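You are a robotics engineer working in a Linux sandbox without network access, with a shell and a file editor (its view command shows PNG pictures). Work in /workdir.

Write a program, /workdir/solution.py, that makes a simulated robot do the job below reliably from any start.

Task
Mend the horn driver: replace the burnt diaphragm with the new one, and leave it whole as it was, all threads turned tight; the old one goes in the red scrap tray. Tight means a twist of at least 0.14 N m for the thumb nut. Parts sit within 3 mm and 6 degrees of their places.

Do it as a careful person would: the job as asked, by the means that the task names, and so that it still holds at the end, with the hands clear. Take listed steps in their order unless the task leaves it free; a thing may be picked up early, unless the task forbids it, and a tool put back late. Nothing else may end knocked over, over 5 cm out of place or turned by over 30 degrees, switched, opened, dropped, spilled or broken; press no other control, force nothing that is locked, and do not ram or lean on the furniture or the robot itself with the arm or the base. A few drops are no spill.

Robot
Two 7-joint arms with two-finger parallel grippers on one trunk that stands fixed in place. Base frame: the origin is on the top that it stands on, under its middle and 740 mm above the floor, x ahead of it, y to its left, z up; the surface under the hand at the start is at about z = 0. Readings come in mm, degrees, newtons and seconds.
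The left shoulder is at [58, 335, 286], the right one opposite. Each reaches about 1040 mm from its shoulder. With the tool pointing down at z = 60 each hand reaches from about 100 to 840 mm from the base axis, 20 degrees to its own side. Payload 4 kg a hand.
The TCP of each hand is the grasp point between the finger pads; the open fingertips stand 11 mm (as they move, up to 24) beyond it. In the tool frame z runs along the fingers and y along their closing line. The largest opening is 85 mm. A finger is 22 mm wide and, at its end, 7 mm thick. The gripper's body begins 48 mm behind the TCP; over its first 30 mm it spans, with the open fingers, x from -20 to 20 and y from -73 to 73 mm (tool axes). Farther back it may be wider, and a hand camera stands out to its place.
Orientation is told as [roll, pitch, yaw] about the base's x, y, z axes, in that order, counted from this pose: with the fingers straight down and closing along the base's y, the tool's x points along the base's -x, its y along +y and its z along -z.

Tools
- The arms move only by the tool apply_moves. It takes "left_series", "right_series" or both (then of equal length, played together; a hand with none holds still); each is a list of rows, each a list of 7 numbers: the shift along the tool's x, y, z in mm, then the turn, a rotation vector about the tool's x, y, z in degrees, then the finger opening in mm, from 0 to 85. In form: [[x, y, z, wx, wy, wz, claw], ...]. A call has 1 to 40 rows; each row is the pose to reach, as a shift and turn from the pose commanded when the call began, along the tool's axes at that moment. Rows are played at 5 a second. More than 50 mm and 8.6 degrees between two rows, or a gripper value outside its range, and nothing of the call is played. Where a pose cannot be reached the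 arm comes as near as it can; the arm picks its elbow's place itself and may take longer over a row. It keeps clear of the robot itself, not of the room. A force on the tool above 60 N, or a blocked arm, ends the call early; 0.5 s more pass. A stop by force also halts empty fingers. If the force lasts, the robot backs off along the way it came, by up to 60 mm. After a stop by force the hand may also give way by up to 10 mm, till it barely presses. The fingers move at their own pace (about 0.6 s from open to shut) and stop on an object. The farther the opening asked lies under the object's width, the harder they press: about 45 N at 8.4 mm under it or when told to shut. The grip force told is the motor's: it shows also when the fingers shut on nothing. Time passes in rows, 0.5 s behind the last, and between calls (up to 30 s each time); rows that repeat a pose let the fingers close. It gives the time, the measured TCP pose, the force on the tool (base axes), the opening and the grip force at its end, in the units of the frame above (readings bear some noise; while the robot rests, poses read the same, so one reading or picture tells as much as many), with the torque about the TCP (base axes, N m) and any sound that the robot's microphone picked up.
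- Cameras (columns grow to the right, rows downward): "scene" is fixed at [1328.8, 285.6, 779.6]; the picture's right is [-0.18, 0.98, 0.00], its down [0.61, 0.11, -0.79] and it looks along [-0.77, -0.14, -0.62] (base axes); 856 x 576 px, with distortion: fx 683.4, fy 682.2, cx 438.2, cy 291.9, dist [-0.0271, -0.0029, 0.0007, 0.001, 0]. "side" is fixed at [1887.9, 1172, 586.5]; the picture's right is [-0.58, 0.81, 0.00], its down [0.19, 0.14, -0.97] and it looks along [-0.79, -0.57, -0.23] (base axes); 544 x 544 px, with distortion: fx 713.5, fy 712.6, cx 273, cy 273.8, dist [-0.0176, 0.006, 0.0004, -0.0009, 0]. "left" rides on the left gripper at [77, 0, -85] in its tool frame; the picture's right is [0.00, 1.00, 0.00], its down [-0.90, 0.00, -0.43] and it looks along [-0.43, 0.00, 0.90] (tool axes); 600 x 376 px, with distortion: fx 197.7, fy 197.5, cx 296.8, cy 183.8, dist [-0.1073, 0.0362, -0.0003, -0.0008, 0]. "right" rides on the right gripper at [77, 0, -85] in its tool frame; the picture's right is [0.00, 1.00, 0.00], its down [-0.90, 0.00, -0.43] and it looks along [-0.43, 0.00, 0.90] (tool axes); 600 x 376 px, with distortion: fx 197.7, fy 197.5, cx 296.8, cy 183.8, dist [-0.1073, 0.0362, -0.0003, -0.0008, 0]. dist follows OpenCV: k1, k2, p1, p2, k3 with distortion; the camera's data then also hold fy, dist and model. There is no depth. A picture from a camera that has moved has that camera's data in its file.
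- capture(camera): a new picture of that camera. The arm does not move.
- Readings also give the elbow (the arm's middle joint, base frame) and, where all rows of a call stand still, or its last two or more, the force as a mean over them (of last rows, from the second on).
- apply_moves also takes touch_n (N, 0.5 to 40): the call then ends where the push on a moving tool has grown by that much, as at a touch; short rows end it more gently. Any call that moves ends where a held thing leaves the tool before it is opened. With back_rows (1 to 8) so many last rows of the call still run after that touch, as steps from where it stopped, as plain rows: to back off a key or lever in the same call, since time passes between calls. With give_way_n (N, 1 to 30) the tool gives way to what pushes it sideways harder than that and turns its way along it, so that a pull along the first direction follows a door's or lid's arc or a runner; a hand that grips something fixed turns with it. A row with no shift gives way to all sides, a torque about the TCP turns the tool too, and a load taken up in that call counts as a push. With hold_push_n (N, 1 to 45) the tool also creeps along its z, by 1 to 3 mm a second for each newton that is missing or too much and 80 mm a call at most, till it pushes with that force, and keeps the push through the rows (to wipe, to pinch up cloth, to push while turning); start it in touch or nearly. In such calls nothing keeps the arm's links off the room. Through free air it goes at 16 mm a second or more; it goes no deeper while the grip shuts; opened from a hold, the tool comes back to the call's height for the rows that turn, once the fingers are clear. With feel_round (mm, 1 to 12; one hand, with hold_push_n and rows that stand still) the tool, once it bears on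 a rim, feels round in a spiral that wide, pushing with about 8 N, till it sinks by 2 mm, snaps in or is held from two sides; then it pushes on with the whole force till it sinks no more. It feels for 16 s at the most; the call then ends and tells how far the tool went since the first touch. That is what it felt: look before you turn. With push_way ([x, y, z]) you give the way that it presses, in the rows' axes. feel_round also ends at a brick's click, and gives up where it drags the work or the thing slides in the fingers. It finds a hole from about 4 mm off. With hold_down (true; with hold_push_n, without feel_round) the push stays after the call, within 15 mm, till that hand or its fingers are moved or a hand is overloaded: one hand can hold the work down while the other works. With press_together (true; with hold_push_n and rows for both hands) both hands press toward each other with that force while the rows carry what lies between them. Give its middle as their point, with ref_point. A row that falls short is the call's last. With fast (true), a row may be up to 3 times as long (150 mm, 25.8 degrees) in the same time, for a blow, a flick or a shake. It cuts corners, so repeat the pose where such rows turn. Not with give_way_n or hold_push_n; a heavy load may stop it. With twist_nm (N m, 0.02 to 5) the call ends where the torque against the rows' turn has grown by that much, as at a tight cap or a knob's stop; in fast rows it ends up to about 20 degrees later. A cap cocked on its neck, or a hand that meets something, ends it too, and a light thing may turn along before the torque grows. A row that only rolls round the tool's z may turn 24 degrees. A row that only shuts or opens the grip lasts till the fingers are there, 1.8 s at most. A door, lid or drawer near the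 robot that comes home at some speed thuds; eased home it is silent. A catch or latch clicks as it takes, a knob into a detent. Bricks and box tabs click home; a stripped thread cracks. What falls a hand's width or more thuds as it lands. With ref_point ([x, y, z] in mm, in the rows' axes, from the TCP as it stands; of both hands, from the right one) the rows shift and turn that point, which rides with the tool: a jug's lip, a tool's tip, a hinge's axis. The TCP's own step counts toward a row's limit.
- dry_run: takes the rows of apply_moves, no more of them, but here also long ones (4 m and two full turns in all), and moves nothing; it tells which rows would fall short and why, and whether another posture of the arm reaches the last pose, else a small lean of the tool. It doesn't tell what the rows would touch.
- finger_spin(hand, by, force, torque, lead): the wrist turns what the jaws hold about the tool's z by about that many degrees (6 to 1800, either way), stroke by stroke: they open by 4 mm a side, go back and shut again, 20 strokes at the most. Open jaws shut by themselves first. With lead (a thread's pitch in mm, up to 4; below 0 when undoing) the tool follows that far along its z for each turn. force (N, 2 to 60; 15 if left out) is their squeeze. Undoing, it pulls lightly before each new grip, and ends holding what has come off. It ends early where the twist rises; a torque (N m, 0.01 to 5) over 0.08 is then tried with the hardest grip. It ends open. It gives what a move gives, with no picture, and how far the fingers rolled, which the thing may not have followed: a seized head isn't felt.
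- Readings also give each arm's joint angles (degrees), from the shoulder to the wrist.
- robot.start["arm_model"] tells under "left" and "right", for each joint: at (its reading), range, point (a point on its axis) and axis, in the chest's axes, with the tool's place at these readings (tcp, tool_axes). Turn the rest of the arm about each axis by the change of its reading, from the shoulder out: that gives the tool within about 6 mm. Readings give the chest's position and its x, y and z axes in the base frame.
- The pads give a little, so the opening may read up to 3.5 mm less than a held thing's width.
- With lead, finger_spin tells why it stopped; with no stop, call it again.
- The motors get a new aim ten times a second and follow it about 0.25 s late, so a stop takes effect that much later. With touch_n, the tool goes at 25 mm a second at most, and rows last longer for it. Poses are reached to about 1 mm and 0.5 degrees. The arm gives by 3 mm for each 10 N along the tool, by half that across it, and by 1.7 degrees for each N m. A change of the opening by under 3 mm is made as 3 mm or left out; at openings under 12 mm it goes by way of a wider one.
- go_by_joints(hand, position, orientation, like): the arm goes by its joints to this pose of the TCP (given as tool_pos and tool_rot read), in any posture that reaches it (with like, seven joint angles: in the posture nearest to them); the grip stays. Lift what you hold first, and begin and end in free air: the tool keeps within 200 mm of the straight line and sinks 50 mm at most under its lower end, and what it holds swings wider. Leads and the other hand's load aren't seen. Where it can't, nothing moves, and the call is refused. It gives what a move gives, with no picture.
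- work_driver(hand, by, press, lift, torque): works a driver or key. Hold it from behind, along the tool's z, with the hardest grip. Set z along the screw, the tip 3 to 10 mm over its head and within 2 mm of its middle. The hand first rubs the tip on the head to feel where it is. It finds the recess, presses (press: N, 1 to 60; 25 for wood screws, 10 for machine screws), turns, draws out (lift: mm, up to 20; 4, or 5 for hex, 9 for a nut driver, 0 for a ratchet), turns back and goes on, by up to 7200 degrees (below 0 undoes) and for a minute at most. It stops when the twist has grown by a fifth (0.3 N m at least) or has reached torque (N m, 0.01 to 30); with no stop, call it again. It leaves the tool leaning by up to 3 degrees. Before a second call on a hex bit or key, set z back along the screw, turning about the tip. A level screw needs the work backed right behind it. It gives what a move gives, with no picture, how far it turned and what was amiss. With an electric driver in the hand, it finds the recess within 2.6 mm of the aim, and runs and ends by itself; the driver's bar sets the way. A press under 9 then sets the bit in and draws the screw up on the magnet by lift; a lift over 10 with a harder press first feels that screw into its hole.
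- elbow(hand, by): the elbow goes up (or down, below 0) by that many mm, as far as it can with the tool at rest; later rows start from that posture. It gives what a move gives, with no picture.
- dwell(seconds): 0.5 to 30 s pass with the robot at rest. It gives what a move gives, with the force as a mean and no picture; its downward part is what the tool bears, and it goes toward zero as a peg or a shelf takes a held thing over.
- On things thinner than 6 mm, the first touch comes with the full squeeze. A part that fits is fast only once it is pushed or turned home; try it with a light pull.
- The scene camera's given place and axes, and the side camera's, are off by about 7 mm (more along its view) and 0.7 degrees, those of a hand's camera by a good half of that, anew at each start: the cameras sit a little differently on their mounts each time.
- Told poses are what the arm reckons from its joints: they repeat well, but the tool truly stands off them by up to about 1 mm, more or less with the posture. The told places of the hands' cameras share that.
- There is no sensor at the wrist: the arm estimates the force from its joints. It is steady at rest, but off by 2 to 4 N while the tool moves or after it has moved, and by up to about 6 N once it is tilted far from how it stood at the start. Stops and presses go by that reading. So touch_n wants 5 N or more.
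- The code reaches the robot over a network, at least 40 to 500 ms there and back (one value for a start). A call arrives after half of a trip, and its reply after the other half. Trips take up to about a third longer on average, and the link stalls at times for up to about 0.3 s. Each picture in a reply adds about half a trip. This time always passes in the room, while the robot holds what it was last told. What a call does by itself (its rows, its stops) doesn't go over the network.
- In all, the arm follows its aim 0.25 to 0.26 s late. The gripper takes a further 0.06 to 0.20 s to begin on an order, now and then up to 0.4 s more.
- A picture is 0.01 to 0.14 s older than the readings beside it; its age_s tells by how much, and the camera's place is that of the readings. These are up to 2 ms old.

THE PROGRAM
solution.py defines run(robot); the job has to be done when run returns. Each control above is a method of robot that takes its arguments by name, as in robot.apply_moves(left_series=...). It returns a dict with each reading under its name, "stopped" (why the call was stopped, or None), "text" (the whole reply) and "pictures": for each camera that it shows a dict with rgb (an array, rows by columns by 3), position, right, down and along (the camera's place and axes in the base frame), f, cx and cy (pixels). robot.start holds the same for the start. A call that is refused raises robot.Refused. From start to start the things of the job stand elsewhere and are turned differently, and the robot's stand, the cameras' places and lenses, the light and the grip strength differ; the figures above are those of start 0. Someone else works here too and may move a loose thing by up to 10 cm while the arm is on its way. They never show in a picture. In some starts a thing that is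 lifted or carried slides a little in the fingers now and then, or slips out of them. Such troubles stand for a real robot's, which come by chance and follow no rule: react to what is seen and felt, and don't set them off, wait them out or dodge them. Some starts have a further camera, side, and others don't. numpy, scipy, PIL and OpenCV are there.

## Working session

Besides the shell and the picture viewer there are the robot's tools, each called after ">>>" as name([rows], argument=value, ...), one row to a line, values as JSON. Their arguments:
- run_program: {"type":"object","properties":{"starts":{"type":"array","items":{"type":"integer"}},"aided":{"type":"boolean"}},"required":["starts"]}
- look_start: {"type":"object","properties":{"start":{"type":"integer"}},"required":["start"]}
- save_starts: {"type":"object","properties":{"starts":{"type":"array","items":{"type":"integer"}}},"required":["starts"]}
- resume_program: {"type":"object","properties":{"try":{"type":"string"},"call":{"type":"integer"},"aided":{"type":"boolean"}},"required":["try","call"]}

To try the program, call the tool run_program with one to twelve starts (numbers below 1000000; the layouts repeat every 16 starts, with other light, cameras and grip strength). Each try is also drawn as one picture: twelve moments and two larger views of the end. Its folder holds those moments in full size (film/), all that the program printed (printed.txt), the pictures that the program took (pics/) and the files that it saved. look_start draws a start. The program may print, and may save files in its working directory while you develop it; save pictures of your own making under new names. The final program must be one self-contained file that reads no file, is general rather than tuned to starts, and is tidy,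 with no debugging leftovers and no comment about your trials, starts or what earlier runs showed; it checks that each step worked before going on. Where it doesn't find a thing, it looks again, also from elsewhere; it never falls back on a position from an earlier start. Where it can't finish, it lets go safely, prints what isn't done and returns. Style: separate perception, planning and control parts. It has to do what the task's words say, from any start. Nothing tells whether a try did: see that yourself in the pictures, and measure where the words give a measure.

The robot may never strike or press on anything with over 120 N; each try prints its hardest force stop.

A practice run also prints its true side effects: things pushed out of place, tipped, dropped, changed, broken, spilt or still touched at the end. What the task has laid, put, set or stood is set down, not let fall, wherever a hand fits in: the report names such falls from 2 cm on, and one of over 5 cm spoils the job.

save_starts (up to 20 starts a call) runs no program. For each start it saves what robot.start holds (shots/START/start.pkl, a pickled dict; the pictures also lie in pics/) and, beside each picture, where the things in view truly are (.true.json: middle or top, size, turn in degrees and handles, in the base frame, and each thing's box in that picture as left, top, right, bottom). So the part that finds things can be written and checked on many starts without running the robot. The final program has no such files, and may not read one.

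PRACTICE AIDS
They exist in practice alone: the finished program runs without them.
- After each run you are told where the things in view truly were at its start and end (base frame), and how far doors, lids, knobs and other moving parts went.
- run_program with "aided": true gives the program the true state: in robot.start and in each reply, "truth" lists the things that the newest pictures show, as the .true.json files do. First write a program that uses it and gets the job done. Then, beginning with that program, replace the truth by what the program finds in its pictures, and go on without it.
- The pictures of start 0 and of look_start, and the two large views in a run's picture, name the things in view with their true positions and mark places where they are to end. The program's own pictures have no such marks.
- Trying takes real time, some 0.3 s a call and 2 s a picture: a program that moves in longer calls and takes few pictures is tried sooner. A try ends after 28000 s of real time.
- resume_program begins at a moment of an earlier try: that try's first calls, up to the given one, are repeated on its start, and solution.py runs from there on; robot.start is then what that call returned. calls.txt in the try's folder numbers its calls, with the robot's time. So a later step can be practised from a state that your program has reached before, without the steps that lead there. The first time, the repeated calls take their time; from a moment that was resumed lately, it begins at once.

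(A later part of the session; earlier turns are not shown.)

```bash
cd /workdir && cat src/e_control.py
```

```text
# ======================================================================================
# Control
# ======================================================================================

HOVER = 30.0  # how far above its working pose a hand comes and goes


class Slipped(Trouble):
    """The held part has left the fingers."""


class Link:
    """The robot and its newest readings."""

    def __init__(self, robot):
        self.robot, self.readings = robot, robot.start

    def call(self, control, **arguments):
        """Run a control; returns why it was stopped, or None."""
        try:
            self.readings = getattr(self.robot, control)(**arguments)
        except self.robot.Refused as refusal:
            raise Trouble(f'{control} was refused: {refusal}') from None
        return self.readings['stopped']


class Hand:
    """One arm with its gripper and camera."""
    ROW_SHIFT, ROW_TURN, ROW_ROLL, TOUCH, SQUEEZE = 45.0, 8.2, 23.9, 6.0, 8.8

    def __init__(self, link, side):
        self.link, self.side = link, side
        start = link.readings
        chest = Frame(np.array(start['chest position'], float), np.array(start['chest axes'], float).T)
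        self.reach = Reach(start['arm_model'][side], chest)
        self.sign = np.sign(self.reach.shoulder[1])
        self.camera = None
        self.claw = min(85.0, self.opening)
        self.load, self.hold = None, None  # the held part and its frame in the tool
        self.firm = True                   # whether the load still sits as it was taken
        self.fell_short = False

    def read(self, name):
        return np.array(self.link.readings[f'{self.side}_{name}'], float)

    @property
    def opening(self):
        return float(self.read('opening'))

    @property
    def frame(self):
        angles = Rotation.from_euler('xyz', self.read('tool_rot'), degrees=True)
        return Frame(self.read('tool_pos'), angles.as_matrix() @ TOOL_DOWN)

    @property
    def pose(self):
        frame = self.frame
        return pose_of(frame, self.reach.middle_yaw(frame.p) - self.sign * self.read('joint angles')[6])

    @property
    def load_frame(self):
        return self.frame @ self.hold

    @property
    def strayed(self):
        """Whether the arm has drifted into a posture in which its joints run into their ends."""
        return self.fell_short or (not self.load and abs(self.read('joint angles')[2]) > 90)

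    def view(self):
        picture = self.link.robot.capture(camera=self.side)['pictures'][self.side]
        if self.camera is None:
            self.camera = Camera(picture, self.frame)
        return View(picture, self.camera, self.frame, self.opening)

    def play(self, rows, **options):
        """Play rows; raises Slipped if the load is gone afterwards. Returns why it stopped, or None."""
        series = [[float(value) for value in row] for row in rows]
        stopped = self.link.call('apply_moves', **{f'{self.side}_series': series}, **options)
        if self.load and self.opening < self.load.kind.width_in(self.hold) - 5:
            part, self.load = self.load, None
            part.frame, part.lost = self.load_frame, True
            raise Slipped(f'the {part.name} slipped out of the fingers')
        return stopped

    def follow(self, waypoints, step=ROW_SHIFT, settle=2, **options):
        """Go straight from waypoint to waypoint. Returns why it stopped, or None."""
        poses, last = [], self.pose
        for waypoint in waypoints:
            if length(waypoint - last) > 0.05:
                poses += [*between([last, waypoint], step, self.ROW_TURN), waypoint]
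            last = waypoint
        poses += [last] * settle
        base = self.frame
        for first in range(0, len(poses), 40):
            frames = [base.inverse() @ tool_frame(pose) for pose in poses[first:first + 40]]
            stopped = self.play([[*f.p, *rotvec(f.R), self.claw] for f in frames], **options)
            if stopped:
                return stopped
            base = base @ frames[-1]
            if length(self.frame.p - base.p) > 10 or length(rotvec(self.frame.R.T @ base.R)) > 6:
                self.fell_short = True
                raise Trouble(f'the {self.side} hand fell short of {np.round(base.p)}')
        return None

    def go(self, waypoints, settle=2):
        stopped = self.follow(waypoints, settle=settle)
        if stopped:
            raise Trouble(f'the {self.side} hand was stopped on its way: {stopped}')

    def shift(self, vector, step, settle=0, **options):
        """Move by a vector (base axes) from the commanded pose. Returns why it stopped, or None."""
        count = int(np.clip(np.ceil(length(vector) / step), 1, 40 - settle))
        local = self.frame.R.T @ vector
        shares = [*np.arange(1, count + 1) / count] + [1] * settle
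        return self.play([[*(local * share), 0, 0, 0, self.claw] for share in shares], **options)

    def jaws(self, opening):
        self.claw = float(np.clip(opening, 0, 85))
        self.play([[0, 0, 0, 0, 0, 0, self.claw]] * 2)

    def feels(self, width):
        """Whether the fingers have stopped at this width."""
        return abs(self.opening - width) < 2.5

    def take_on(self, part):
        """Count the part between the fingers as the load; shutting them has centred it."""
        self.load, self.hold, self.firm = part, self.frame.inverse() @ part.frame, True
        self.hold.p[1] -= self.hold(part.kind.height / 2 * UP)[1]

    def let_go(self):
        """Open the fingers a little and rise off the part."""
        self.load = None
        self.jaws(self.opening + 11)
        self.shift(HOVER * UP, 10, settle=1)

    def raise_elbow(self):
        """Bring the elbow back up where the wrist's turns have let it wander."""
        ideal = self.reach.joints(self.pose[None])[1][0]
        if length(ideal - self.read('elbow')) > 70:
            before = self.read('elbow')
            self.link.call('elbow', hand=self.side, by=float(ideal[2] - self.read('elbow')[2] + 15))
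            note('elbow', ideal, before, self.read('elbow'))

    def straighten(self):
        """Go by the joints to the parked pose, in the plain posture with the elbow up."""
        parked = self.reach.parked
        like = [-self.sign * bearing(parked[:3] - self.reach.shoulder), 10, 0, 80, 0, 90, 0]
        self.link.call('go_by_joints', hand=self.side, position=parked[:3].tolist(),
                       orientation=[0.0, 0.0, float(wrap(parked[3]))], like=[float(angle) for angle in like])
        self.fell_short = False
        note('straighten', self.pose, self.read('joint angles'))

    def sink_onto(self, pose, point=(0, 0, 0), within=0.8):
        """Come down to a pose, and again with a correction while a point of the tool misses its
        place. Returns False if the tool met something on the way."""
        goal = tool_frame(pose)(point)
        if self.follow([pose], step=5, touch_n=self.TOUCH + 2):
            return False
        for _ in range(2):
            miss = (goal - self.frame(point)) * [1, 1, 0]
            note('sink', miss)
            if length(miss) < within:
                break
            rows = [self.frame.R.T @ (miss + z * UP) for z in (4, 8, 8, 4, 0, 0, 0)]
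            self.play([[*row, 0, 0, 0, self.claw] for row in rows])
        return True

    def touch_down(self, height, early):
        """Go down until the tool bears on something, which is expected at this height of the TCP
        or up to early mm above it."""
        if self.pose[2] > height + early + 2:
            self.shift((height + early - self.pose[2]) * UP, 5, touch_n=self.TOUCH + 2)
        for _ in range(3):
            before = self.pose[2]
            stopped = self.shift((height - 6 - before) * UP, 1.6, settle=1, touch_n=self.TOUCH)
            note('touch', stopped, self.pose[2] - height, self.read('force'))
            if not stopped or self.pose[2] < height + 1.5 or before - self.pose[2] < 1:
                return

    def feel_for_hole(self):
        self.play([[0, 0, 0, 0, 0, 0, self.claw]] * 3, hold_push_n=8, feel_round=3)

    def comes_free(self):
        """Pull lightly and see whether the tool rises; a part that holds is left as it was."""
        height, pull = self.frame.p[2], 6.5
        stopped = self.shift(pull * UP, 1.3, settle=1, touch_n=self.TOUCH)
        rise = self.frame.p[2] - height
        note('pull', stopped, rise, self.read('force'))
        if not stopped and rise > pull / 2:
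            return True
        self.shift(-(rise if stopped else pull) * UP, 3, settle=1)
        return False

    def roll(self, angle, rate=ROW_ROLL, **options):
        """Turn the tool about its axis (above 0: clockwise from above). Returns why it stopped."""
        steps = np.linspace(0, angle, int(np.ceil(abs(angle) / rate)) + 1)[1:]
        return self.play([[0, 0, 0, 0, 0, step, self.claw] for step in steps], **options)

    def spin(self, angle, torque):
        """Turn the gripped nut clockwise until it holds a torque; the fingers end open.
        Returns whether it held."""
        stopped = self.link.call('finger_spin', hand=self.side, by=float(angle), force=20,
                                 torque=float(torque), lead=PITCH)
        self.claw = self.opening
        return 'twist' in (stopped or '')

    def regrip(self, angle, rise, kind):
        """Open a little, roll back by an angle, follow the thread by rise and shut again."""
        wide, opening = kind.width + 9, kind.width - self.SQUEEZE
        steps = np.linspace(0, angle, int(np.ceil(abs(angle) / self.ROW_ROLL)) + 1)
        rows = [[0, 0, 0, 0, 0, step, wide] for step in steps]
        self.claw = opening
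        return self.play(rows + [[0, 0, -rise, 0, 0, angle, claw] for claw in (wide, opening)])
```

```bash
cd /workdir && sed -n 1,330p src/f_job.py
```

```text
class Arms:
    """Both hands, moved one at a time along planned routes."""
    SURVEY = {'right': ((330, -60, -10), (540, -80, -90), (580, -330, -90), (620, -330, -270), (350, -420, -180)),
              'left': ((300, 620, -90), (440, 380, -180), (560, 170, -270), (300, 130, -300))}

    def __init__(self, robot):
        link = Link(robot)
        self.hands = [Hand(link, 'right'), Hand(link, 'left')]
        self.planner, self.busy = None, None

    def survey_poses(self, hand):
        return [tool_pose((x, y, TRAVEL_HEIGHT), yaw) for x, y, yaw in self.SURVEY[hand.side]]

    def holder(self, part):
        return next((hand for hand in self.hands if hand.load is part), None)

    def move(self, hand, pose):
        for other in sorted(self.hands, key=lambda other: other is hand):
            if other is not hand or hand.strayed:
                self.park(other)
        self.busy = hand
        hand.go(self.planner.route(hand, pose))

    def park(self, hand):
        """Take a hand out of the way, and set the arm's posture right there."""
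        parked = hand.reach.parked
        if span(hand.pose, parked) > 30:
            with suppress(Trouble):
                hand.go(self.planner.route(hand, parked))
                hand.raise_elbow()
        if hand.strayed or span(hand.pose, parked) > 30:
            hand.shift((TRAVEL_HEIGHT - hand.pose[2]) * UP, 30, settle=1)
            if hand.pose[2] < TRAVEL_HEIGHT - 40:
                raise Trouble(f'the {hand.side} hand cannot get out of the way')
            hand.straighten()

    def withdraw(self):
        """Get the busy hand off whatever it was at; it keeps its load only if that comes along."""
        hand = self.busy
        if hand is None or hand.pose[2] > 150:
            return
        if hand.load and hand.shift(HOVER * UP, 5, touch_n=12):
            hand.load.frame, hand.load = hand.load_frame, None
        if not hand.load:
            hand.jaws(max(hand.claw, hand.opening + 9))
            hand.shift(HOVER * UP, 10, settle=1)


# ======================================================================================
# The job: looking
# ======================================================================================

class Sight:
    """Takes the cameras where they are needed and keeps the parts' frames up to date."""

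    SOUGHT = ((closed_driver([True] * 3), 0.0), (TRAY, TRAY_FLOOR), (DIAPHRAGM, HOLDER_TOP))
    CALIBRATION_VIEWS = ((45, 130, 100), (45, 35, 100), (45, 35, 0), (45, 35, -100), (0, 35, -100))

    def __init__(self, arms):
        self.arms = arms
        self.driver = Part('horn driver', OPEN_DRIVER)
        self.tray = Part('scrap tray', TRAY)
        self.new = Part('new diaphragm', DIAPHRAGM)
        self.old = Part('burnt diaphragm', DIAPHRAGM, seated=True)
        self.cover = Part('cover', COVER, seat=Frame.upright(PLATE_TOP * UP), seated=True)
        self.nuts = [Part(f'thumb nut {k + 1}', NUT, seat=Frame.upright(stud + FLANGE_TOP * UP), seated=True)
                     for k, stud in enumerate(STUDS)]
        self.parts = [self.driver, self.tray, self.new, self.old, self.cover, *self.nuts]
        self.false_leads = []
        self.table = self._survey()
        for part, sought in zip(self.parts, self.SOUGHT):
            places = self.table.candidates(*sought)
            if not places:
                raise Trouble(f'the {part.name} is not to be seen')
            part.frame, part.leads = Frame.upright(places[0]), places[1:]
            note('survey', part.name, places)
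        self._place_driver(self.driver.frame, 0)
        self.planner = arms.planner = Planner(self.table, arms.hands, self.parts)
        self.planner.chart(self.driver, self.tray, self.new)

    def _survey(self):
        """Look over the whole table from high up, with one hand after the other; and again from
        between those poses if a thing doesn't show."""
        right, left = self.arms.hands
        views = []

        def visit(hand, poses):
            for pose in poses:
                hand.go([pose])
                views.append(hand.view())

        for hand in (right, left):
            views.append(hand.view())
            hand.go([raised(hand.pose, TRAVEL_HEIGHT - hand.pose[2])], settle=0)
        tours = {hand: np.array(self.arms.survey_poses(hand)) for hand in (right, left)}
        visit(left, tours[left][:1])
        visit(right, tours[right])
        visit(left, tours[left][1:])
        for hand in (right, left):
            hand.camera.learn_wood([view for view in views if view.camera is hand.camera])
        table = Table(views)
        if not all(table.candidates(*sought) for sought in self.SOUGHT):
            for hand in (left, right):
                visit(hand, ((tours[hand][1:] + tours[hand][:-1]) / 2)[::-1])
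            right.go([right.reach.parked])
            table = Table(views)
        for place in table.candidates(*self.SOUGHT[0])[:1]:
            poses = [left.reach.camera_over(*overlook) for overlook in table.overlooks(place)]
            visit(left, [pose for pose in poses if pose is not None])
        return Table(views)

    def _follow_lead(self, part):
        """Take the next place where the survey saw its like for a part's. False if there is none."""
        if not part.leads:
            return False
        part.frame, part.leads, part.lost = Frame.upright(part.leads[0]), part.leads[1:], False
        self._place_driver(self.driver.frame)
        self.planner.chart(part)
        return True

    def _place_driver(self, frame, key=None):
        """Note the driver's frame and, if given, the key: the yaw of its red dot in that frame."""
        self.driver.frame = frame
        if key is not None:
            self.old.seat = self.new.seat = Frame.upright(PLATE_TOP * UP, key)
        for part in self.parts:
            if part.seated:
                risen = PITCH * min(part.turned, THREAD_TURN) / 360
                part.frame = frame @ part.seat @ Frame.upright(risen * UP)

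    def floor_at(self, point):
        """The height of what a loose thing rests on at this place; None where that is not known."""
        if span(point, self.driver.frame.p) < OPEN_DRIVER.radius + 5 or self.table.at(self.table.heights, point) > 0:
            return None
        return None if self.table.at(self.table.mat, point) else 0.0

    def look(self, hand, point, back, height, yaw):
        """A view of a point, past the hand's load; the load's place in the fingers is checked too."""
        self.arms.move(hand, self.planner.viewpoint(hand, point, back, height, yaw))
        view = hand.view()
        if not hand.load:
            return view
        hand.hold, hand.firm = in_fingers(view, hand.load.kind, hand.hold)
        return view.past(hand.load.kind.rounds, hand.load_frame)

    def calibrate(self, hand, part, kind):
        """Find the camera's true place on the hand by looking at one thing from several sides.
        Returns the thing's frame."""
        near, floor = part.frame, part.frame.p[2]
        middle_yaw = hand.reach.middle_yaw(near.p)
        side = 1 if hand.pose[3] > middle_yaw else -1
        views, frames = [], []
        for back, above, turned in self.CALIBRATION_VIEWS:
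            view = self.look(hand, near.p, back, floor + max(kind.height, 30) + above, middle_yaw + side * turned)
            view = self._past_twins(view, part)
            frame = measure(view, kind, near, 25 if views else 130, need_marks=not views)
            if frame is not None:
                near = Frame.upright([*frame.p[:2], floor], frame.yaw)
                views.append(view)
                frames.append(frame)
            elif not views and turned <= 0:
                break
        if not views:
            part.lost = not self._follow_lead(part) and part is not self.driver
            raise Trouble(f'the {part.name} is not where it was')
        part.frame, part.leads = Frame.upright(near.p, part.frame.yaw), ()
        frame = calibrate(hand.camera, views, kind.shape, frames, floor) if len(views) > 3 else None
        if frame is None:
            raise Trouble(f'the views of the {part.name} do not agree')
        return Frame.upright([*frame.p[:2], floor], frame.yaw)

    def see_driver(self, hand, yaw):
        """Measure the driver from close by. Returns the view."""
        kind = closed_driver([nut.seated for nut in self.nuts]) if self.cover.seated else OPEN_DRIVER
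        if not hand.camera.calibrated:
            self._note_driver(self.calibrate(hand, self.driver, kind))
        load = hand.load.kind if hand.load else None
        back, height = {None: (45, 120), NUT: (45, 138), DIAPHRAGM: (60, 120), COVER: (95, 150)}[load]
        misses = 0
        for _ in range(5):
            before = self.driver.frame
            view = self.look(hand, before.p, back, height + 60 * misses, yaw + 40 * misses)
            frame = measure(view, kind, before, 20) or measure(view, kind, before, 130)
            if frame is not None:
                self._note_driver(frame)
                if misses == 0 and span(frame.p, before.p) < 20:
                    return view
            misses = misses + 1 if frame is None else 0
        raise Trouble('the horn driver cannot be made out')

    def _note_driver(self, frame):
        """Keep the studs' numbers: the closed driver looks the same after a third of a turn."""
        key = 120 * np.round(wrap(frame.yaw - self.driver.frame.yaw) / 120)
        self._place_driver(frame @ Frame.upright([0, 0, 0], -key), None if self.cover.seated else key)

    def see_tray(self, hand, yaw):
        """Measure the tray. Returns the view."""
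        for higher in (0, 0, 60, 120):
            before = self.tray.frame
            view = self.look(hand, before.p, 70, 135 + higher, yaw)
            frame = measure(view, TRAY, before, 130)
            if frame is not None:
                self.tray.frame, self.tray.leads = Frame.upright([*frame.p[:2], TRAY_FLOOR], frame.yaw), ()
                if span(frame.p, before.p) < 30:
                    return view
        self._follow_lead(self.tray)
        raise Trouble('the scrap tray cannot be made out')

    def _past_twins(self, view, part):
        """The view without the other things that look like this one."""
        for other in self.parts:
            if other.kind is part.kind and other is not part and not other.lost:
                view = view.past(other.kind.rounds, other.frame)
        return view

    def _spot(self, view, part, reach):
        """Move a part's frame to where it shows within reach. Returns how far, or None if it doesn't."""
        centre, _, top = self.planner.bulk(part)
        near = np.array([*centre[:2], top - part.kind.height])
        place, score = spot(self._past_twins(view, part), part.kind, near, reach)
        note('spot', part.name, place, score)
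        if score < 0.25:
            return None
        part.frame = Frame(part.frame.p + place - near, part.frame.R)
        return span(place, near)

    def _calibrate_for(self, hand, part):
        """Calibrate a hand's camera on this part, or on a surer one if it is small or has fallen."""
        if part.kind is NUT or part.found_anew:
            part = min((self.driver, self.new), key=lambda sure: span(sure.frame.p, hand.reach.shoulder))
        if part is self.driver or part.seated:
            self.see_driver(hand, hand.reach.middle_yaw(part.frame.p))
        else:
            part.frame = self.calibrate(hand, part, part.kind)

    def _recognise(self, views, part):
        """The frame of a loose part as it shows in two close views; None if it is not that part."""
        centre, _, top = self.planner.bulk(part)
        if part.kind is NUT:
            return recognise_nut(views, np.array([*centre[:2], top - 6]), self.floor_at)
        frame = recognise_disc(views, part.kind, part.frame, self.floor_at, need_marks=part is self.new)
        if frame is not None and part.kind is DIAPHRAGM and is_burnt(views[0], frame) != (part is self.old):
            return None
        return frame

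    def locate(self, hand, part, yaw):
        """Measure a part just before it is taken. Returns False if it has to be looked at anew."""
        if part.seated:
            self.see_driver(hand, yaw)
            return True
        if not hand.camera.calibrated:
            self._calibrate_for(hand, part)
        for turned in (0, 60, -60):
            centre, _, top = self.planner.bulk(part)
            view = self.look(hand, centre, 50, top + 75, yaw + turned)
            moved = self._spot(view, part, 15)
            if moved is None or moved > 12:
                moved = self._spot(view, part, 130)
            if moved is None:
                continue
            if moved > 30:
                return False
            closer = self.look(hand, self.planner.bulk(part)[0], 0, top + 48, yaw + turned)
            frame = self._recognise([view, closer], part)
            if frame is not None:
                part.frame, part.found_anew, part.leads = frame, False, ()
                if part is self.cover:
                    part.seated = length(frame.p - self.driver.frame(part.seat.p)) < 3
                    self._place_driver(self.driver.frame)
                return True
        self.false_leads += [part.frame.p] * part.found_anew
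        part.lost = not self._follow_lead(part)
        raise Trouble(f'the {part.name} is not where it was')

    def _lookouts(self, place):
        """Hands and poses to search from: first round a place, then over the whole table."""
        hands = sorted(self.arms.hands, key=lambda hand: hand.reach.strain(place))
        for height, turned in ((200, 0), (230, 100), (230, -100)):
            with suppress(Trouble):
                yield hands[0], self.planner.viewpoint(hands[0], place, 60, height,
                                                       hands[0].reach.middle_yaw(place) + turned)
        for hand in hands:
            for pose in self.arms.survey_poses(hand):
                yield hand, pose

    def search(self, part):
        """Look for a lost part until two views agree on it: on the table, the mat or the driver."""
        cells, feet, scores = self.table.cells, (0.0, TRAY_FLOOR, PLATE_TOP), []
        likely = (self.table.extent & (self.planner.heights < 70)) * (1 - 0.0005 * span(cells, part.frame.p))
        for place in self.false_leads:
            likely = likely * (span(cells, place) > 1.5 * part.kind.radius)
        likely = np.array([likely, likely * self.table.mat, likely * (span(cells, self.driver.frame.p) < 60)])
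        for hand, pose in self._lookouts(part.frame.p * [1, 1, 0]):
            hand.claw = 85.0
            self.arms.move(hand, pose)
            view = self._past_twins(hand.view(), part)
            scores.append([self.table.likeness(view, part.kind, foot) for foot in feet])
            agreed = ndimage.gaussian_filter(np.sort(scores, 0)[-2:][0] * likely, (0, 0.7, 0.7))
            note('search', part.name, agreed.max((1, 2)), [cells.reshape(-1, 3)[a.argmax()][:2] for a in agreed])
            if len(scores) > 1 and agreed.max() > 0.3:
                level, *cell = np.unravel_index(np.argmax(agreed), agreed.shape)
                part.frame = Frame.upright(cells[tuple(cell)] + feet[level] * UP, part.frame.yaw)
                part.lost, part.found_anew = False, True
                return
        self.false_leads = []
        raise Trouble(f'the {part.name} is nowhere to be seen')


# ======================================================================================
# The job: handling
# ======================================================================================

class Handling:
    """Takes, carries, sets down, fits and screws the parts."""
    TIGHT_TWIST = (0.18, 0.24)  # N m; the lower one where the fingers slip at the higher

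    def __init__(self, arms, sight):
        self.arms, self.sight, self.planner = arms, sight, sight.planner

    def grasp(self, hand, part, pose):
        """Come down over a part and shut the fingers on it."""
        width = part.kind.width_in(tool_frame(pose).inverse() @ part.frame)
        hand.claw = gap = part.kind.gap + width - part.kind.width
        self.arms.move(hand, raised(pose, HOVER))
        if not hand.sink_onto(pose):
            raise Trouble(f'the fingers met something on their way down to the {part.name}')
        hand.jaws(width - Hand.SQUEEZE)
        note('grasp', part.name, hand.opening, hand.read('grasp_force'))
```

```bash
cd /workdir && sed -n 331,700p src/f_job.py
```

```text
        if not hand.feels(width):
            hand.jaws(gap)
            raise Trouble(f'the fingers missed the {part.name}')

    def lift(self, hand, part):
        """Lift the part that the fingers are shut on."""
        part.seated = False
        hand.take_on(part)
        if hand.shift(HOVER * UP, 8, settle=1, touch_n=15):
            raise Trouble(f'the {part.name} is caught')

    def fetch(self, part, goal):
        """Bring a part into a hand that can put it at its goal, by way of the table if need be.
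        Returns that hand, or None if the goal was any free spot and the part now stands on one."""
        fussy, seen_by = True, None
        for _ in range(18):
            hand = self.arms.holder(part)
            if hand is None:
                if part.lost:
                    self.sight.search(part)
                hand, pose, direct = self.planner.next_move(part, goal, self.arms.busy, fussy)
                if hand is not seen_by:
                    hand.claw = part.kind.gap
                    yaw = hand.reach.middle_yaw(part.frame.p) if pose is None else pose[3]
                    seen_by = hand if self.sight.locate(hand, part, yaw) else None
                    continue
                if pose is None:
                    raise Trouble(f'no hand can take the {part.name} from where it is')
                self.grasp(hand, part, pose)
                self.lift(hand, part)
                if direct:
                    return hand
            elif hand.firm and goal.targets and self.planner.serves(hand, goal):
                return hand
            self.put_aside(hand, goal)
            if not goal.targets:
                return None
            fussy, seen_by = False, None
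        raise Trouble(f'the {part.name} cannot be got hold of')

    def put_aside(self, hand, goal):
        """Set the load down on a free spot of the table within reach of the goal's hand."""
        part = hand.load
        for stops in self.planner.stopovers(part, {hand, goal.hand}, goal.near):
            pose = self.planner.put_pose(hand, stops) if stops else None
            if pose is not None:
                break
        else:
            raise Trouble(f'there is no free spot on the table for the {part.name}')
        place = (tool_frame(pose) @ hand.hold).p * [1, 1, 0]
        stops = [stop for stop in stops if span(stop.p, place) < 45]
        if length(pose[4:]) < 35:
            view = self.sight.look(hand, place, 45 + part.kind.radius, 110, pose[3])
            if not is_bare(view, place, part.kind.radius + 20):
                self.planner.block(place, part.kind.radius + 20)
                raise Trouble(f'the spot chosen for the {part.name} is taken')
        self.set_down(hand, stops)

    def set_down(self, hand, targets):
        """Lower the load onto one of the targets until it rests, and let go."""
        part, pose = hand.load, self.planner.put_pose(hand, targets)
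        if pose is None:
            raise Trouble(f'the {part.name} cannot be set down there')
        self.arms.move(hand, raised(pose, HOVER))
        hand.touch_down(pose[2], early=12)
        note('down', part.name, hand.pose[2] - pose[2], hand.read('force'))
        if hand.pose[2] > pose[2] + 12:
            self.planner.block(pose[:3], part.kind.radius + 20)
            raise Trouble(f'something lies under the {part.name}')
        resting = tool_frame(pose) @ hand.hold
        part.frame = Frame(np.array([*hand.load_frame.p[:2], resting.p[2]]), resting.R)
        if abs(resting.tilt - TIPPING) < 10:
            part.frame = Frame.upright(part.frame(NUT_HEAD) * [1, 1, 0], bearing(resting.R[:, 2])) @ resting_nut(LEVEL)
        hand.let_go()

    def fit(self, hand, yaw=None):
        """Put the load into its seat on the driver, with the tool at this yaw if it is a nut."""
        part = hand.load

        def seat_pose():
            seat = self.sight.driver.frame @ part.seat
            if yaw is None:
                return hand.reach.pose(seat @ hand.hold.inverse())
            offset = tool_axes(tool_pose(seat.p, yaw)) @ hand.hold.p
            return tool_pose([*(seat.p - offset)[:2], THREAD_START - offset[2]], yaw)

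        self.sight.see_driver(hand, seat_pose()[3])
        if not hand.firm:
            raise Trouble(f'the {part.name} has shifted in the fingers')
        pose = seat_pose()
        self.arms.move(hand, raised(pose, HOVER))
        hand.sink_onto(raised(pose, part.kind.entry + 5), hand.hold.p, within=0.4)
        hand.touch_down(pose[2], early=part.kind.entry + 5)
        note('fit', part.name, hand.pose[:3] - pose[:3], hand.read('force'))
        if hand.pose[2] > pose[2] + 2:
            hand.feel_for_hole()
            note('felt', part.name, hand.pose[:3] - pose[:3], hand.read('force'))
            hand.touch_down(pose[2], early=part.kind.entry + 5)
        if hand.pose[2] > pose[2] + 2.5:
            hand.firm = False
            raise Trouble(f'the {part.name} does not sink into its seat')

    def turner(self, nut):
        """The hand to turn a nut with, and the yaws between which it does."""
        options = [(hand, *self.planner.sector(hand, nut)) for hand in self.arms.hands]
        hand, low, high, merit = max(options, key=lambda option: option[3] + 8 * (option[0] is self.arms.busy))
        note('turner', nut.name, [(o[0].side, *np.round(o[1:]).tolist()) for o in options])
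        if not np.isfinite(merit):
            raise Trouble(f'no hand can turn {nut.name}')
        return hand, low, high

    def grasp_seated_nut(self, hand, nut, yaw):
        hand.claw = NUT.gap
        if not shows_nut(self.sight.see_driver(hand, yaw), nut.frame):
            nut.seated, nut.lost = False, True
            raise Trouble(f'{nut.name} is not on its stud')
        self.grasp(hand, nut, tool_pose(nut.frame(NUT.grip_height * UP), yaw))

    def regrip(self, hand, nut, angle):
        height = FLANGE_TOP + NUT.grip_height + PITCH * np.clip(nut.turned, 0, THREAD_TURN) / 360
        hand.regrip(angle, height - hand.pose[2], NUT)
        if not hand.feels(NUT.width):
            raise Trouble(f'the fingers lost {nut.name}')

    def unscrew(self, nut):
        """Turn a nut off its stud, stroke by stroke, and lift it. Returns the hand."""
        hand, low, high = self.turner(nut)
        self.grasp_seated_nut(hand, nut, low)
        while nut.turned < 2 * THREAD_TURN:
            hand.roll(low - high)
            nut.turned += high - low
            note('undo', nut.turned, hand.pose, hand.read('force'), hand.read('wrist_torque'))
            if nut.turned > 0.95 * THREAD_TURN and hand.comes_free():
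                nut.frame = Frame.upright(hand.frame(NUT.grip_height * UP))
                self.lift(hand, nut)
                return hand
            self.regrip(hand, nut, high - low)
        nut.turned = THREAD_TURN / 2
        raise Trouble(f'{nut.name} does not come off')

    def start_nut(self, hand, nut, low, high):
        """Put the held nut on its stud and turn it until the thread has caught."""
        self.fit(hand, high)
        hand.roll(high - low, hold_push_n=Hand.TOUCH)
        note('started', hand.pose, hand.read('force'), hand.read('wrist_torque'))
        if hand.comes_free():
            raise Trouble(f'the thread of {nut.name} has not caught')
        hand.load, nut.seated, nut.turned = None, True, THREAD_TURN - (high - low)
        self.regrip(hand, nut, low - high)

    def tighten(self, hand, nut, low, high):
        """Run a gripped nut down, and turn it home until it holds the twist twice in a row."""
        held, resists = 0, False
        while held < 2 and nut.turned > -THREAD_TURN / 2:
            start = hand.pose[3]
            if resists or nut.turned < start - low + 120:
                resists = hand.spin(start - low, np.interp(nut.turned, (-600, -300), self.TIGHT_TWIST))
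                held = (held + 1 if start - hand.pose[3] < 20 else 1) * resists
            else:
                resists = bool(hand.roll(start - low, twist_nm=0.4))
            nut.turned -= start - hand.pose[3]
            note('tighten', nut.turned, start - hand.pose[3], resists, held, hand.pose[:4])
            if held < 2:
                self.regrip(hand, nut, hand.pose[3] - high)
        hand.let_go()
        if held < 2 or nut.turned > THREAD_TURN / 4:
            nut.turned = nut.turned if held else THREAD_TURN
            self.unscrew(nut)
            raise Trouble(f'{nut.name} did not run down its thread')
        nut.turned = 0.0


# ======================================================================================
# The job: its steps
# ======================================================================================

class Repair:
    """The steps of the repair. Each can be begun again from whatever state it was left in."""
    TRIES = 6

    def __init__(self, arms):
        self.arms, self.sight = arms, Sight(arms)
        self.handling = Handling(arms, self.sight)
        self.planner = self.sight.planner

    def steps(self):
        sight = self.sight
        return ([('measure the driver', self.meet_driver, sight.driver)]
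                + [(f'take off {part.name}', self.take_off, part) for part in (*sight.nuts, sight.cover)]
                + [('put the burnt diaphragm in the tray', self.scrap, sight.old)]
                + [(f'fit the {part.name}', self.put_on, part) for part in (sight.new, sight.cover)]
                + [(f'screw on {nut.name}', self.screw_on, nut) for nut in sight.nuts]
                + [('check the driver', self.check_driver, sight.driver),
                   ('check the tray', self.scrap, sight.old)])

    def worker(self):
        """The hand that is best placed for work at the driver."""
        return max(self.arms.hands, key=lambda hand: np.nan_to_num(
            [self.planner.sector(hand, nut)[2] for nut in self.sight.nuts], neginf=-50).sum())

    def meet_driver(self, driver):
        hand = self.worker()
        self.sight.see_driver(hand, hand.reach.middle_yaw(driver.frame.p))
        self.planner.keep_spot(self.sight.old, self.arms.hands, driver.frame.p)
        self.planner.keep_spot(self.sight.cover, [self.worker()], driver.frame.p)

    def take_off(self, part):
        driver = self.sight.driver
        if part.lost:
            self.sight.search(part)
        if part.seated and part.kind is NUT:
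            self.handling.unscrew(part).raise_elbow()
        if self.arms.holder(part) or span(part.frame.p, driver.frame.p) < driver.kind.radius + part.kind.radius + 25:
            hand = self.arms.holder(part) or self.worker()
            self.handling.fetch(part, Goal(hand, driver.frame.p))

    def scrap(self, part):
        tray = self.sight.tray
        hand = min(self.arms.hands, key=lambda hand: span(tray.frame.p, hand.reach.shoulder))

        def in_tray():
            return tuple(tray.frame @ Frame.upright([0, 0, 0], yaw) for yaw in range(0, 360, 15))

        if part.lost or self.arms.holder(part) or span(part.frame.p, tray.frame.p) > 45:
            hand = self.handling.fetch(part, Goal(hand, part.frame.p, in_tray()))
            pose = self.planner.put_pose(hand, in_tray())
            self.sight.see_tray(hand, hand.pose[3] if pose is None else pose[3])
            self.handling.set_down(hand, in_tray())
        view = self.sight.see_tray(hand, hand.reach.middle_yaw(tray.frame.p))
        frame = measure(view, DIAPHRAGM, Frame.upright(tray.frame.p, part.frame.yaw), 40)
        if frame is None:
            part.lost = True
            raise Trouble('the burnt diaphragm does not show in the tray')
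        part.frame = frame

    def put_on(self, part):
        driver = self.sight.driver
        if not part.seated:
            hand = self.handling.fetch(part, Goal(self.worker(), driver.frame.p, (driver.frame @ part.seat,), True))
            self.handling.fit(hand)
            part.seated = True
            hand.let_go()
        hand = self.arms.busy
        try:
            view = self.sight.see_driver(hand, hand.pose[3])
            if part.kind is DIAPHRAGM and not shows_seated(view, part.frame):
                raise Trouble(f'the {part.name} does not sit in its place')
        except Trouble:
            part.seated = False
            raise

    def screw_on(self, nut):
        hand, low, high = self.handling.turner(nut)
        if nut.seated:
            self.handling.grasp_seated_nut(hand, nut, high)
        else:
            seat = self.sight.driver.frame @ nut.seat
            targets = tuple(seat @ Frame.upright([0, 0, 0], yaw) for yaw in range(0, 360, 45))
            self.handling.fetch(nut, Goal(hand, seat.p, targets, True))
            self.handling.start_nut(hand, nut, low, high)
        self.handling.tighten(hand, nut, low, high)
        hand.raise_elbow()

    def check_driver(self, driver):
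        hand = self.arms.busy
        view = self.sight.see_driver(hand, hand.pose[3])
        for nut in self.sight.nuts:
            if not shows_nut(view, nut.frame):
                nut.seated, nut.lost = False, True
                self.screw_on(nut)

    def attempt(self, step, part):
        """Do a step, and begin it again after a trouble."""
        for left in reversed(range(self.TRIES)):
            try:
                return step(part)
            except Trouble as trouble:
                note('TROUBLE', str(trouble))
                if not left:
                    raise
                print(f'{trouble}; trying again')
                with suppress(Trouble):
                    self.arms.withdraw()

    def leave(self):
        """Set down whatever is still held and take the hands away."""
        for hand in self.arms.hands:
            for _ in range(3):
                with suppress(Trouble):
                    if hand.load:
                        self.handling.put_aside(hand, Goal(hand, hand.pose[:3]))
        for hand in self.arms.hands:
            with suppress(Trouble):
                self.arms.park(hand)


def run(robot):
    try:
        repair = Repair(Arms(robot))
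    except Trouble as trouble:
        print(f'Nothing is done: {trouble}.')
        return
    steps = repair.steps()
    try:
        while steps:
            note('STEP', steps[0][0])
            repair.attempt(*steps[0][1:])
            steps.pop(0)
        print('The horn driver is mended.')
    except Trouble as trouble:
        print(f'Stopped, as {trouble}. Not done: {"; ".join(step[0] for step in steps)}.')
        with suppress(Trouble):
            repair.arms.withdraw()
    repair.leave()
```

```bash
cd /workdir && cat src/z_dev.py src/z_hooks.py dev/build.py; echo ----; cat /tmp/pre.py; echo ----; cat /tmp/x.py; cat dev/lq.sh; ls runs dev
```

```text
import time as _time
_LOG = []
_CLOCK = [lambda: 0.0]
def _fmt(x):
    if isinstance(x, (str, type(None), bool, np.bool_)): return str(x)
    if isinstance(x, Frame): return f'F{np.round(x.p,2).tolist()} yaw {x.yaw:.1f} tilt {x.tilt:.1f}'
    try: return str(np.round(np.asarray(x, float), 2).tolist())
    except Exception: return str(x)
def note(*a):
    line = f'{_CLOCK[0]():7.1f} ' + ' '.join(_fmt(x) for x in a)
    if globals().get('ECHO'): print(line)
    else:
        with open('log.txt', 'a') as f: f.write(line + '\n')

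import pickle as _pickle, traceback as _tb
_VIEWS = []
def _truth(r):
    return '; '.join(f"{t['name'][:9]} {t.get('centre') or t.get('top')} {t.get('yaw')}".replace('.0','') for t in r.get('truth') or [] if t['name'][:5] not in ('teal ',) and 'leaflet' not in t['name'])
_call = Link.call
def _logged_call(self, control, **a):
    _CLOCK[0] = lambda: self.readings['t']
    s = _call(self, control, **a); _N[0] += 1
    txt = self.readings.get('text', '')
    if s or 'sound' in txt or 'short' in txt: note('   #%d' % _N[0], control, s, ' | '.join(l for l in txt.splitlines() if not re.match(r'(left|right|chest|t:)', l))[:260])
    return s
import re
_N = [0]
Link.call = _logged_call
def _view(self):
    r = self.link.robot.capture(camera=self.side); picture = r['pictures'][self.side]; _N[0] += 1
    if self.camera is None: self.camera = Camera(picture, self.frame)
    note('   #%d view %d' % (_N[0], len(_VIEWS)), self.side, self.pose[:4].round(), 'j3', self.read('joint angles')[2].round(), _truth(r))
    _VIEWS.append(dict(pic={k: (cv2.imencode('.png', v)[1] if k == 'rgb' else v) for k, v in picture.items()}, p=self.frame.p, R=self.frame.R, side=self.side, opening=self.opening,
                       mount=(self.camera.mount.p, self.camera.mount.R), wood=self.camera.wood, calibrated=self.camera.calibrated, truth=r.get('truth'),
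                       load=self.load and self.load.name, hold=self.load and (self.hold.p.copy(), self.hold.R.copy())))
    return View(picture, self.camera, self.frame, self.opening)
Hand.view = _view
_run = run
def run(robot):
    try: _run(robot)
    except Exception: note(_tb.format_exc()); raise
    finally:
        _pickle.dump(_VIEWS, open('views.pkl', 'wb')); print('t', _CLOCK[0]())

import io as _io, os as _os
class _Pk(_pickle.Pickler):
    def persistent_id(self, o):
        if o is _ROBOT[0]: return 'robot'
        if isinstance(o, (type, Kind)):
            for k in ('NUT','COVER','DIAPHRAGM','TRAY','OPEN_DRIVER'):
                if o is globals()[k]: return k
            if isinstance(o, type) and globals().get(o.__name__) is o and o.__module__ == Frame.__module__: return o.__name__
        return None
    def reducer_override(self, o):
        if isinstance(o, Table):
            return _copyreg._reconstructor, (Table, object, None), {k: v for k, v in o.__dict__.items() if k != 'views'}
        if isinstance(o, Link):
            return _copyreg._reconstructor, (Link, object, None), dict(robot=o.robot, readings={k: v for k, v in o.readings.items() if k != 'pictures'})
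        return NotImplemented
class _Up(_pickle.Unpickler):
    def persistent_load(self, k): return _ROBOT[0] if k == 'robot' else globals()[k]
import copyreg as _copyreg, gzip as _gzip
_ROBOT = [None]
_attempt = Repair.attempt
def _saving_attempt(self, step, part):
    k = [s[1:] for s in self.steps()].index((step, part)) if (step, part) != (self.scrap, self.sight.old) or not self.sight.cover.seated else 12
    note('   state', k, 'call', _N[0])
    self._n = _N[0]
    with _gzip.open(f'state{k}.pkl', 'wb', 1) as f: _Pk(f).dump(self)
    return _attempt(self, step, part)
Repair.attempt = _saving_attempt
_run2 = run
def run(robot):
    _ROBOT[0] = robot
    if globals().get('RESUME'):
        folder, k = RESUME
        rep = _Up(_gzip.open(f'/workdir/runs/{folder}/state{k}.pkl')).load(); _N[0] = rep._n
        _steps = Repair.steps; first = [True]
        def steps(self):
            s = _steps(self)
            if first: first.pop(); return s[k:globals().get('UNTIL')]
            return s
        Repair.steps = steps
        Arms.__init__ = lambda self, robot: None
        Repair.__init__ = lambda self, arms: self.__dict__.update(rep.__dict__)
        _CLOCK[0] = lambda: rep.arms.hands[0].link.readings['t']
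    _run2(robot)
import sys,re
parts=['a_geometry','b_parts','c_perception','d_planning','e_control','f_job']
src='\n\n'.join(open(f'/workdir/src/{n}.py').read().strip('\n')+'\n' for n in parts)
if 'final' in sys.argv:
    src=''.join(l for l in src.splitlines(True) if not re.match(r'\s*note\(',l))
else:
    src+='\n\n'+open('/workdir/src/z_dev.py').read()+open('/workdir/src/z_hooks.py').read()
    for extra in sys.argv[1:]: src+=open(extra).read()
compile(src,'solution.py','exec'); open('/workdir/solution.py','w').write(src); print(len(src.splitlines()),'lines')
----
def load_rep(robot, folder, k):
    _ROBOT[0] = robot
    rep = _Up(_gzip.open(f'/workdir/runs/{folder}/state{k}.pkl')).load(); _N[0] = rep._n
    rep.planner.driver = rep.sight.driver
    for h in rep.arms.hands: h.fell_short = False
    _CLOCK[0] = lambda: rep.arms.hands[0].link.readings['t']
    Repair.attempt = _attempt
    return rep
def guarded(f):
    def run(robot):
        try: f(robot)
        except Exception: note(_tb.format_exc()); print(_tb.format_exc()[-600:])
        finally: _pickle.dump(_VIEWS, open('views.pkl', 'wb'))
    return run
def regain(rep, nut):
    def step(nut):
        hand, low, high = rep.handling.turner(nut)
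        seat = rep.sight.driver.frame @ nut.seat
        targets = tuple(seat @ Frame.upright([0, 0, 0], yaw) for yaw in range(0, 360, 45))
        h = rep.handling.fetch(nut, Goal(hand, seat.p, targets, True))
        rep.handling.fit(h, high); note('FITTED', nut.name); print('fitted', nut.name)
        h.shift(30 * UP, 8)
        rep.handling.put_aside(h, Goal(h, seat.p))
    try: rep.attempt(step, nut)
    except Trouble as t: print('FAILED', t); rep.arms.withdraw()
----
@guarded
def run(robot):
    rep = load_rep(robot, '014_start1', 4); H, P, S = rep.handling, rep.planner, rep.sight
    right, left = rep.arms.hands
    def reposition(nut, ways, posture):
        right.claw = NUT.gap
        while not S.locate(right, nut, right.reach.middle_yaw(nut.frame.p)): pass
        targets = [Frame.upright(place, yaw) @ posture for place in P.free_spots(nut, [right], nut.frame.p, 6) for yaw in range(0, 360, 30)]
        pose, merit = P.transfer(nut, right, ways(), targets); note('REPOS', pose, merit)
        H.grasp(right, nut, pose); H.lift(right, nut); H.set_down(right, targets)
    n = max(S.nuts, key=lambda n: n.frame.p[0])
    right.claw = NUT.gap; S.locate(right, n, right.reach.middle_yaw(n.frame.p))
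    try:
        reposition(n, lambda: toppled_grips(n.frame), resting_nut(155))
    except Exception as e: note('REPOS FAILED', repr(e))
    note('NOW INVERTED'); n.lost = True
    regain(rep, n)
    for n in S.nuts[1:]:
        hand, low, high = H.turner(n); seat = S.driver.frame @ n.seat
        h = H.fetch(n, Goal(hand, seat.p, tuple(seat @ Frame.upright([0, 0, 0], yaw) for yaw in range(0, 360, 45)), True))
        rep.arms.move(h, P.viewpoint(h, S.driver.frame.p, 75, 138, h.pose[3]))
        note('DROP')
        h.load = None; n.frame = h.load_frame; n.lost = True
        h.claw = 60; h.shift(polar(40, bearing(S.driver.frame.p - h.pose[:3])), 10)
        regain(rep, n)
#!/bin/bash
bash dev/lg.sh $1 "undo|sink|turner|view|TOUCH| touch | bare |tighten|pull|state|elbow|measure|shows nut${2:+|$2}" 250 | sed -E 's/np.float64//g; s/(\.[0-9])[0-9]\b/\1/g' | cut -c1-${3:-130}
dev:
arm2.py
base.py
build.py
data.py
geo.py
geo2.py
lg.sh
lib.py
lq.sh
moves.py
sub.py
t_cal.py
t_close.py
t_held.py
t_held2.py
t_map.py
t_plan.py
t_rest.py
t_survey.py
t_sv.py
t_topple.py
t_wood.py

runs:
002_start0
003_start0
004_start0
005_start0
006_start0
007_start0
008_start1
008_start10
008_start12
008_start4
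009_start0
009_start11
009_start13
009_start14
009_start15
009_start2
009_start3
009_start5
009_start6
009_start7
009_start8
009_start9
010_start0
010_start10
010_start13
010_start14
011_start0
011_start12
011_start14
011_start4
012_start10
012_start11
012_start12
012_start4
013_start10
014_start1
014_start2
014_start3
014_start5
014_start6
014_start7
014_start8
014_start9
015_start1
016_start1
017_start1
018_start1
019_start1
```

```bash
cd /workdir && sed -i 's/toppled_grips/loose_nut_grips/; s/P.transfer(nut, right, ways(), targets)/P.transfer(nut, right, ways(), targets, 4)/' /tmp/x.py && cp /tmp/x.py /tmp/pre.py dev/ && python3 dev/build.py /tmp/pre.py /tmp/x.py
```

```text
2271 lines
```

>>> resume_program(try="014_start1", call=159, aided=true)

```text
start 1: the program ran to its end; ended at 1077 s after 268 calls; force stops 0; side effects: none; picture: runs/020_start1/film.png
truly, at the start (base frame, mm): horn driver middle [294.0, 242.0, 34.0], turned 108.0 degrees; new diaphragm middle [721.0, -423.0, 27.0], turned 4.0 degrees; driver back cover middle [294.0, 242.0, 62.0], turned 108.0 degrees; thumb nut middle [254.0, 230.0, 71.0], turned 108.0 degrees; thumb nut middle [325.0, 214.0, 71.0], turned 108.0 degrees; thumb nut middle [303.0, 284.0, 71.0], turned 108.0 degrees; red scrap tray top [700.0, -285.0, 15.0], turned -179.0 degrees; horn driver leaflet middle [656.0, -33.0, 133.0], turned -2.0 degrees; teal tour t-shirt middle [734.0, 249.0, 41.0], its own corners (two of the hem, then the upper outer ends) [[690.0, 113.0, 2.0], [716.0, 249.0, 1.0], [811.0, 163.0, 3.0], [655.0, 179.0, 1.0]], the middle of its top edge [743.0, 388.0, 9.0], 13% lying open
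truly, at the end (base frame, mm): horn driver middle [294.0, 242.0, 34.0], turned 107.0 degrees; new diaphragm middle [721.0, -423.0, 27.0], turned 4.0 degrees; driver back cover middle [293.0, 242.0, 62.0], turned 107.0 degrees; thumb nut middle [286.0, -29.0, 10.0], turned -168.0 degrees; thumb nut middle [411.0, 309.0, 14.0], turned 168.0 degrees; thumb nut middle [351.0, 25.0, 14.0], turned -105.0 degrees; red scrap tray top [700.0, -285.0, 15.0], turned -179.0 degrees; teal tour t-shirt middle [734.0, 249.0, 41.0], its own corners (two of the hem, then the upper outer ends) [[690.0, 113.0, 2.0], [716.0, 249.0, 1.0], [811.0, 163.0, 3.0], [655.0, 179.0, 1.0]], the middle of its top edge [743.0, 388.0, 9.0], 13% lying open; horn driver leaflet middle [656.0, -33.0, 133.0], turned -2.0 degrees
fitted thumb nut 1
the thumb nut 2 slipped out of the fingers; trying again
apply_moves was refused: row 2 steps farther than a row can; nothing moved; trying again
apply_moves was refused: row 2 steps farther than a row can; nothing moved; trying again
apply_moves was refused: row 2 steps farther than a row can; nothing moved; trying again
apply_moves was refused: row 2 steps farther than a row can; nothing moved; trying again
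FAILED apply_moves was refused: row 2 steps farther than a row can; nothing moved
fitted thumb nut 3
```

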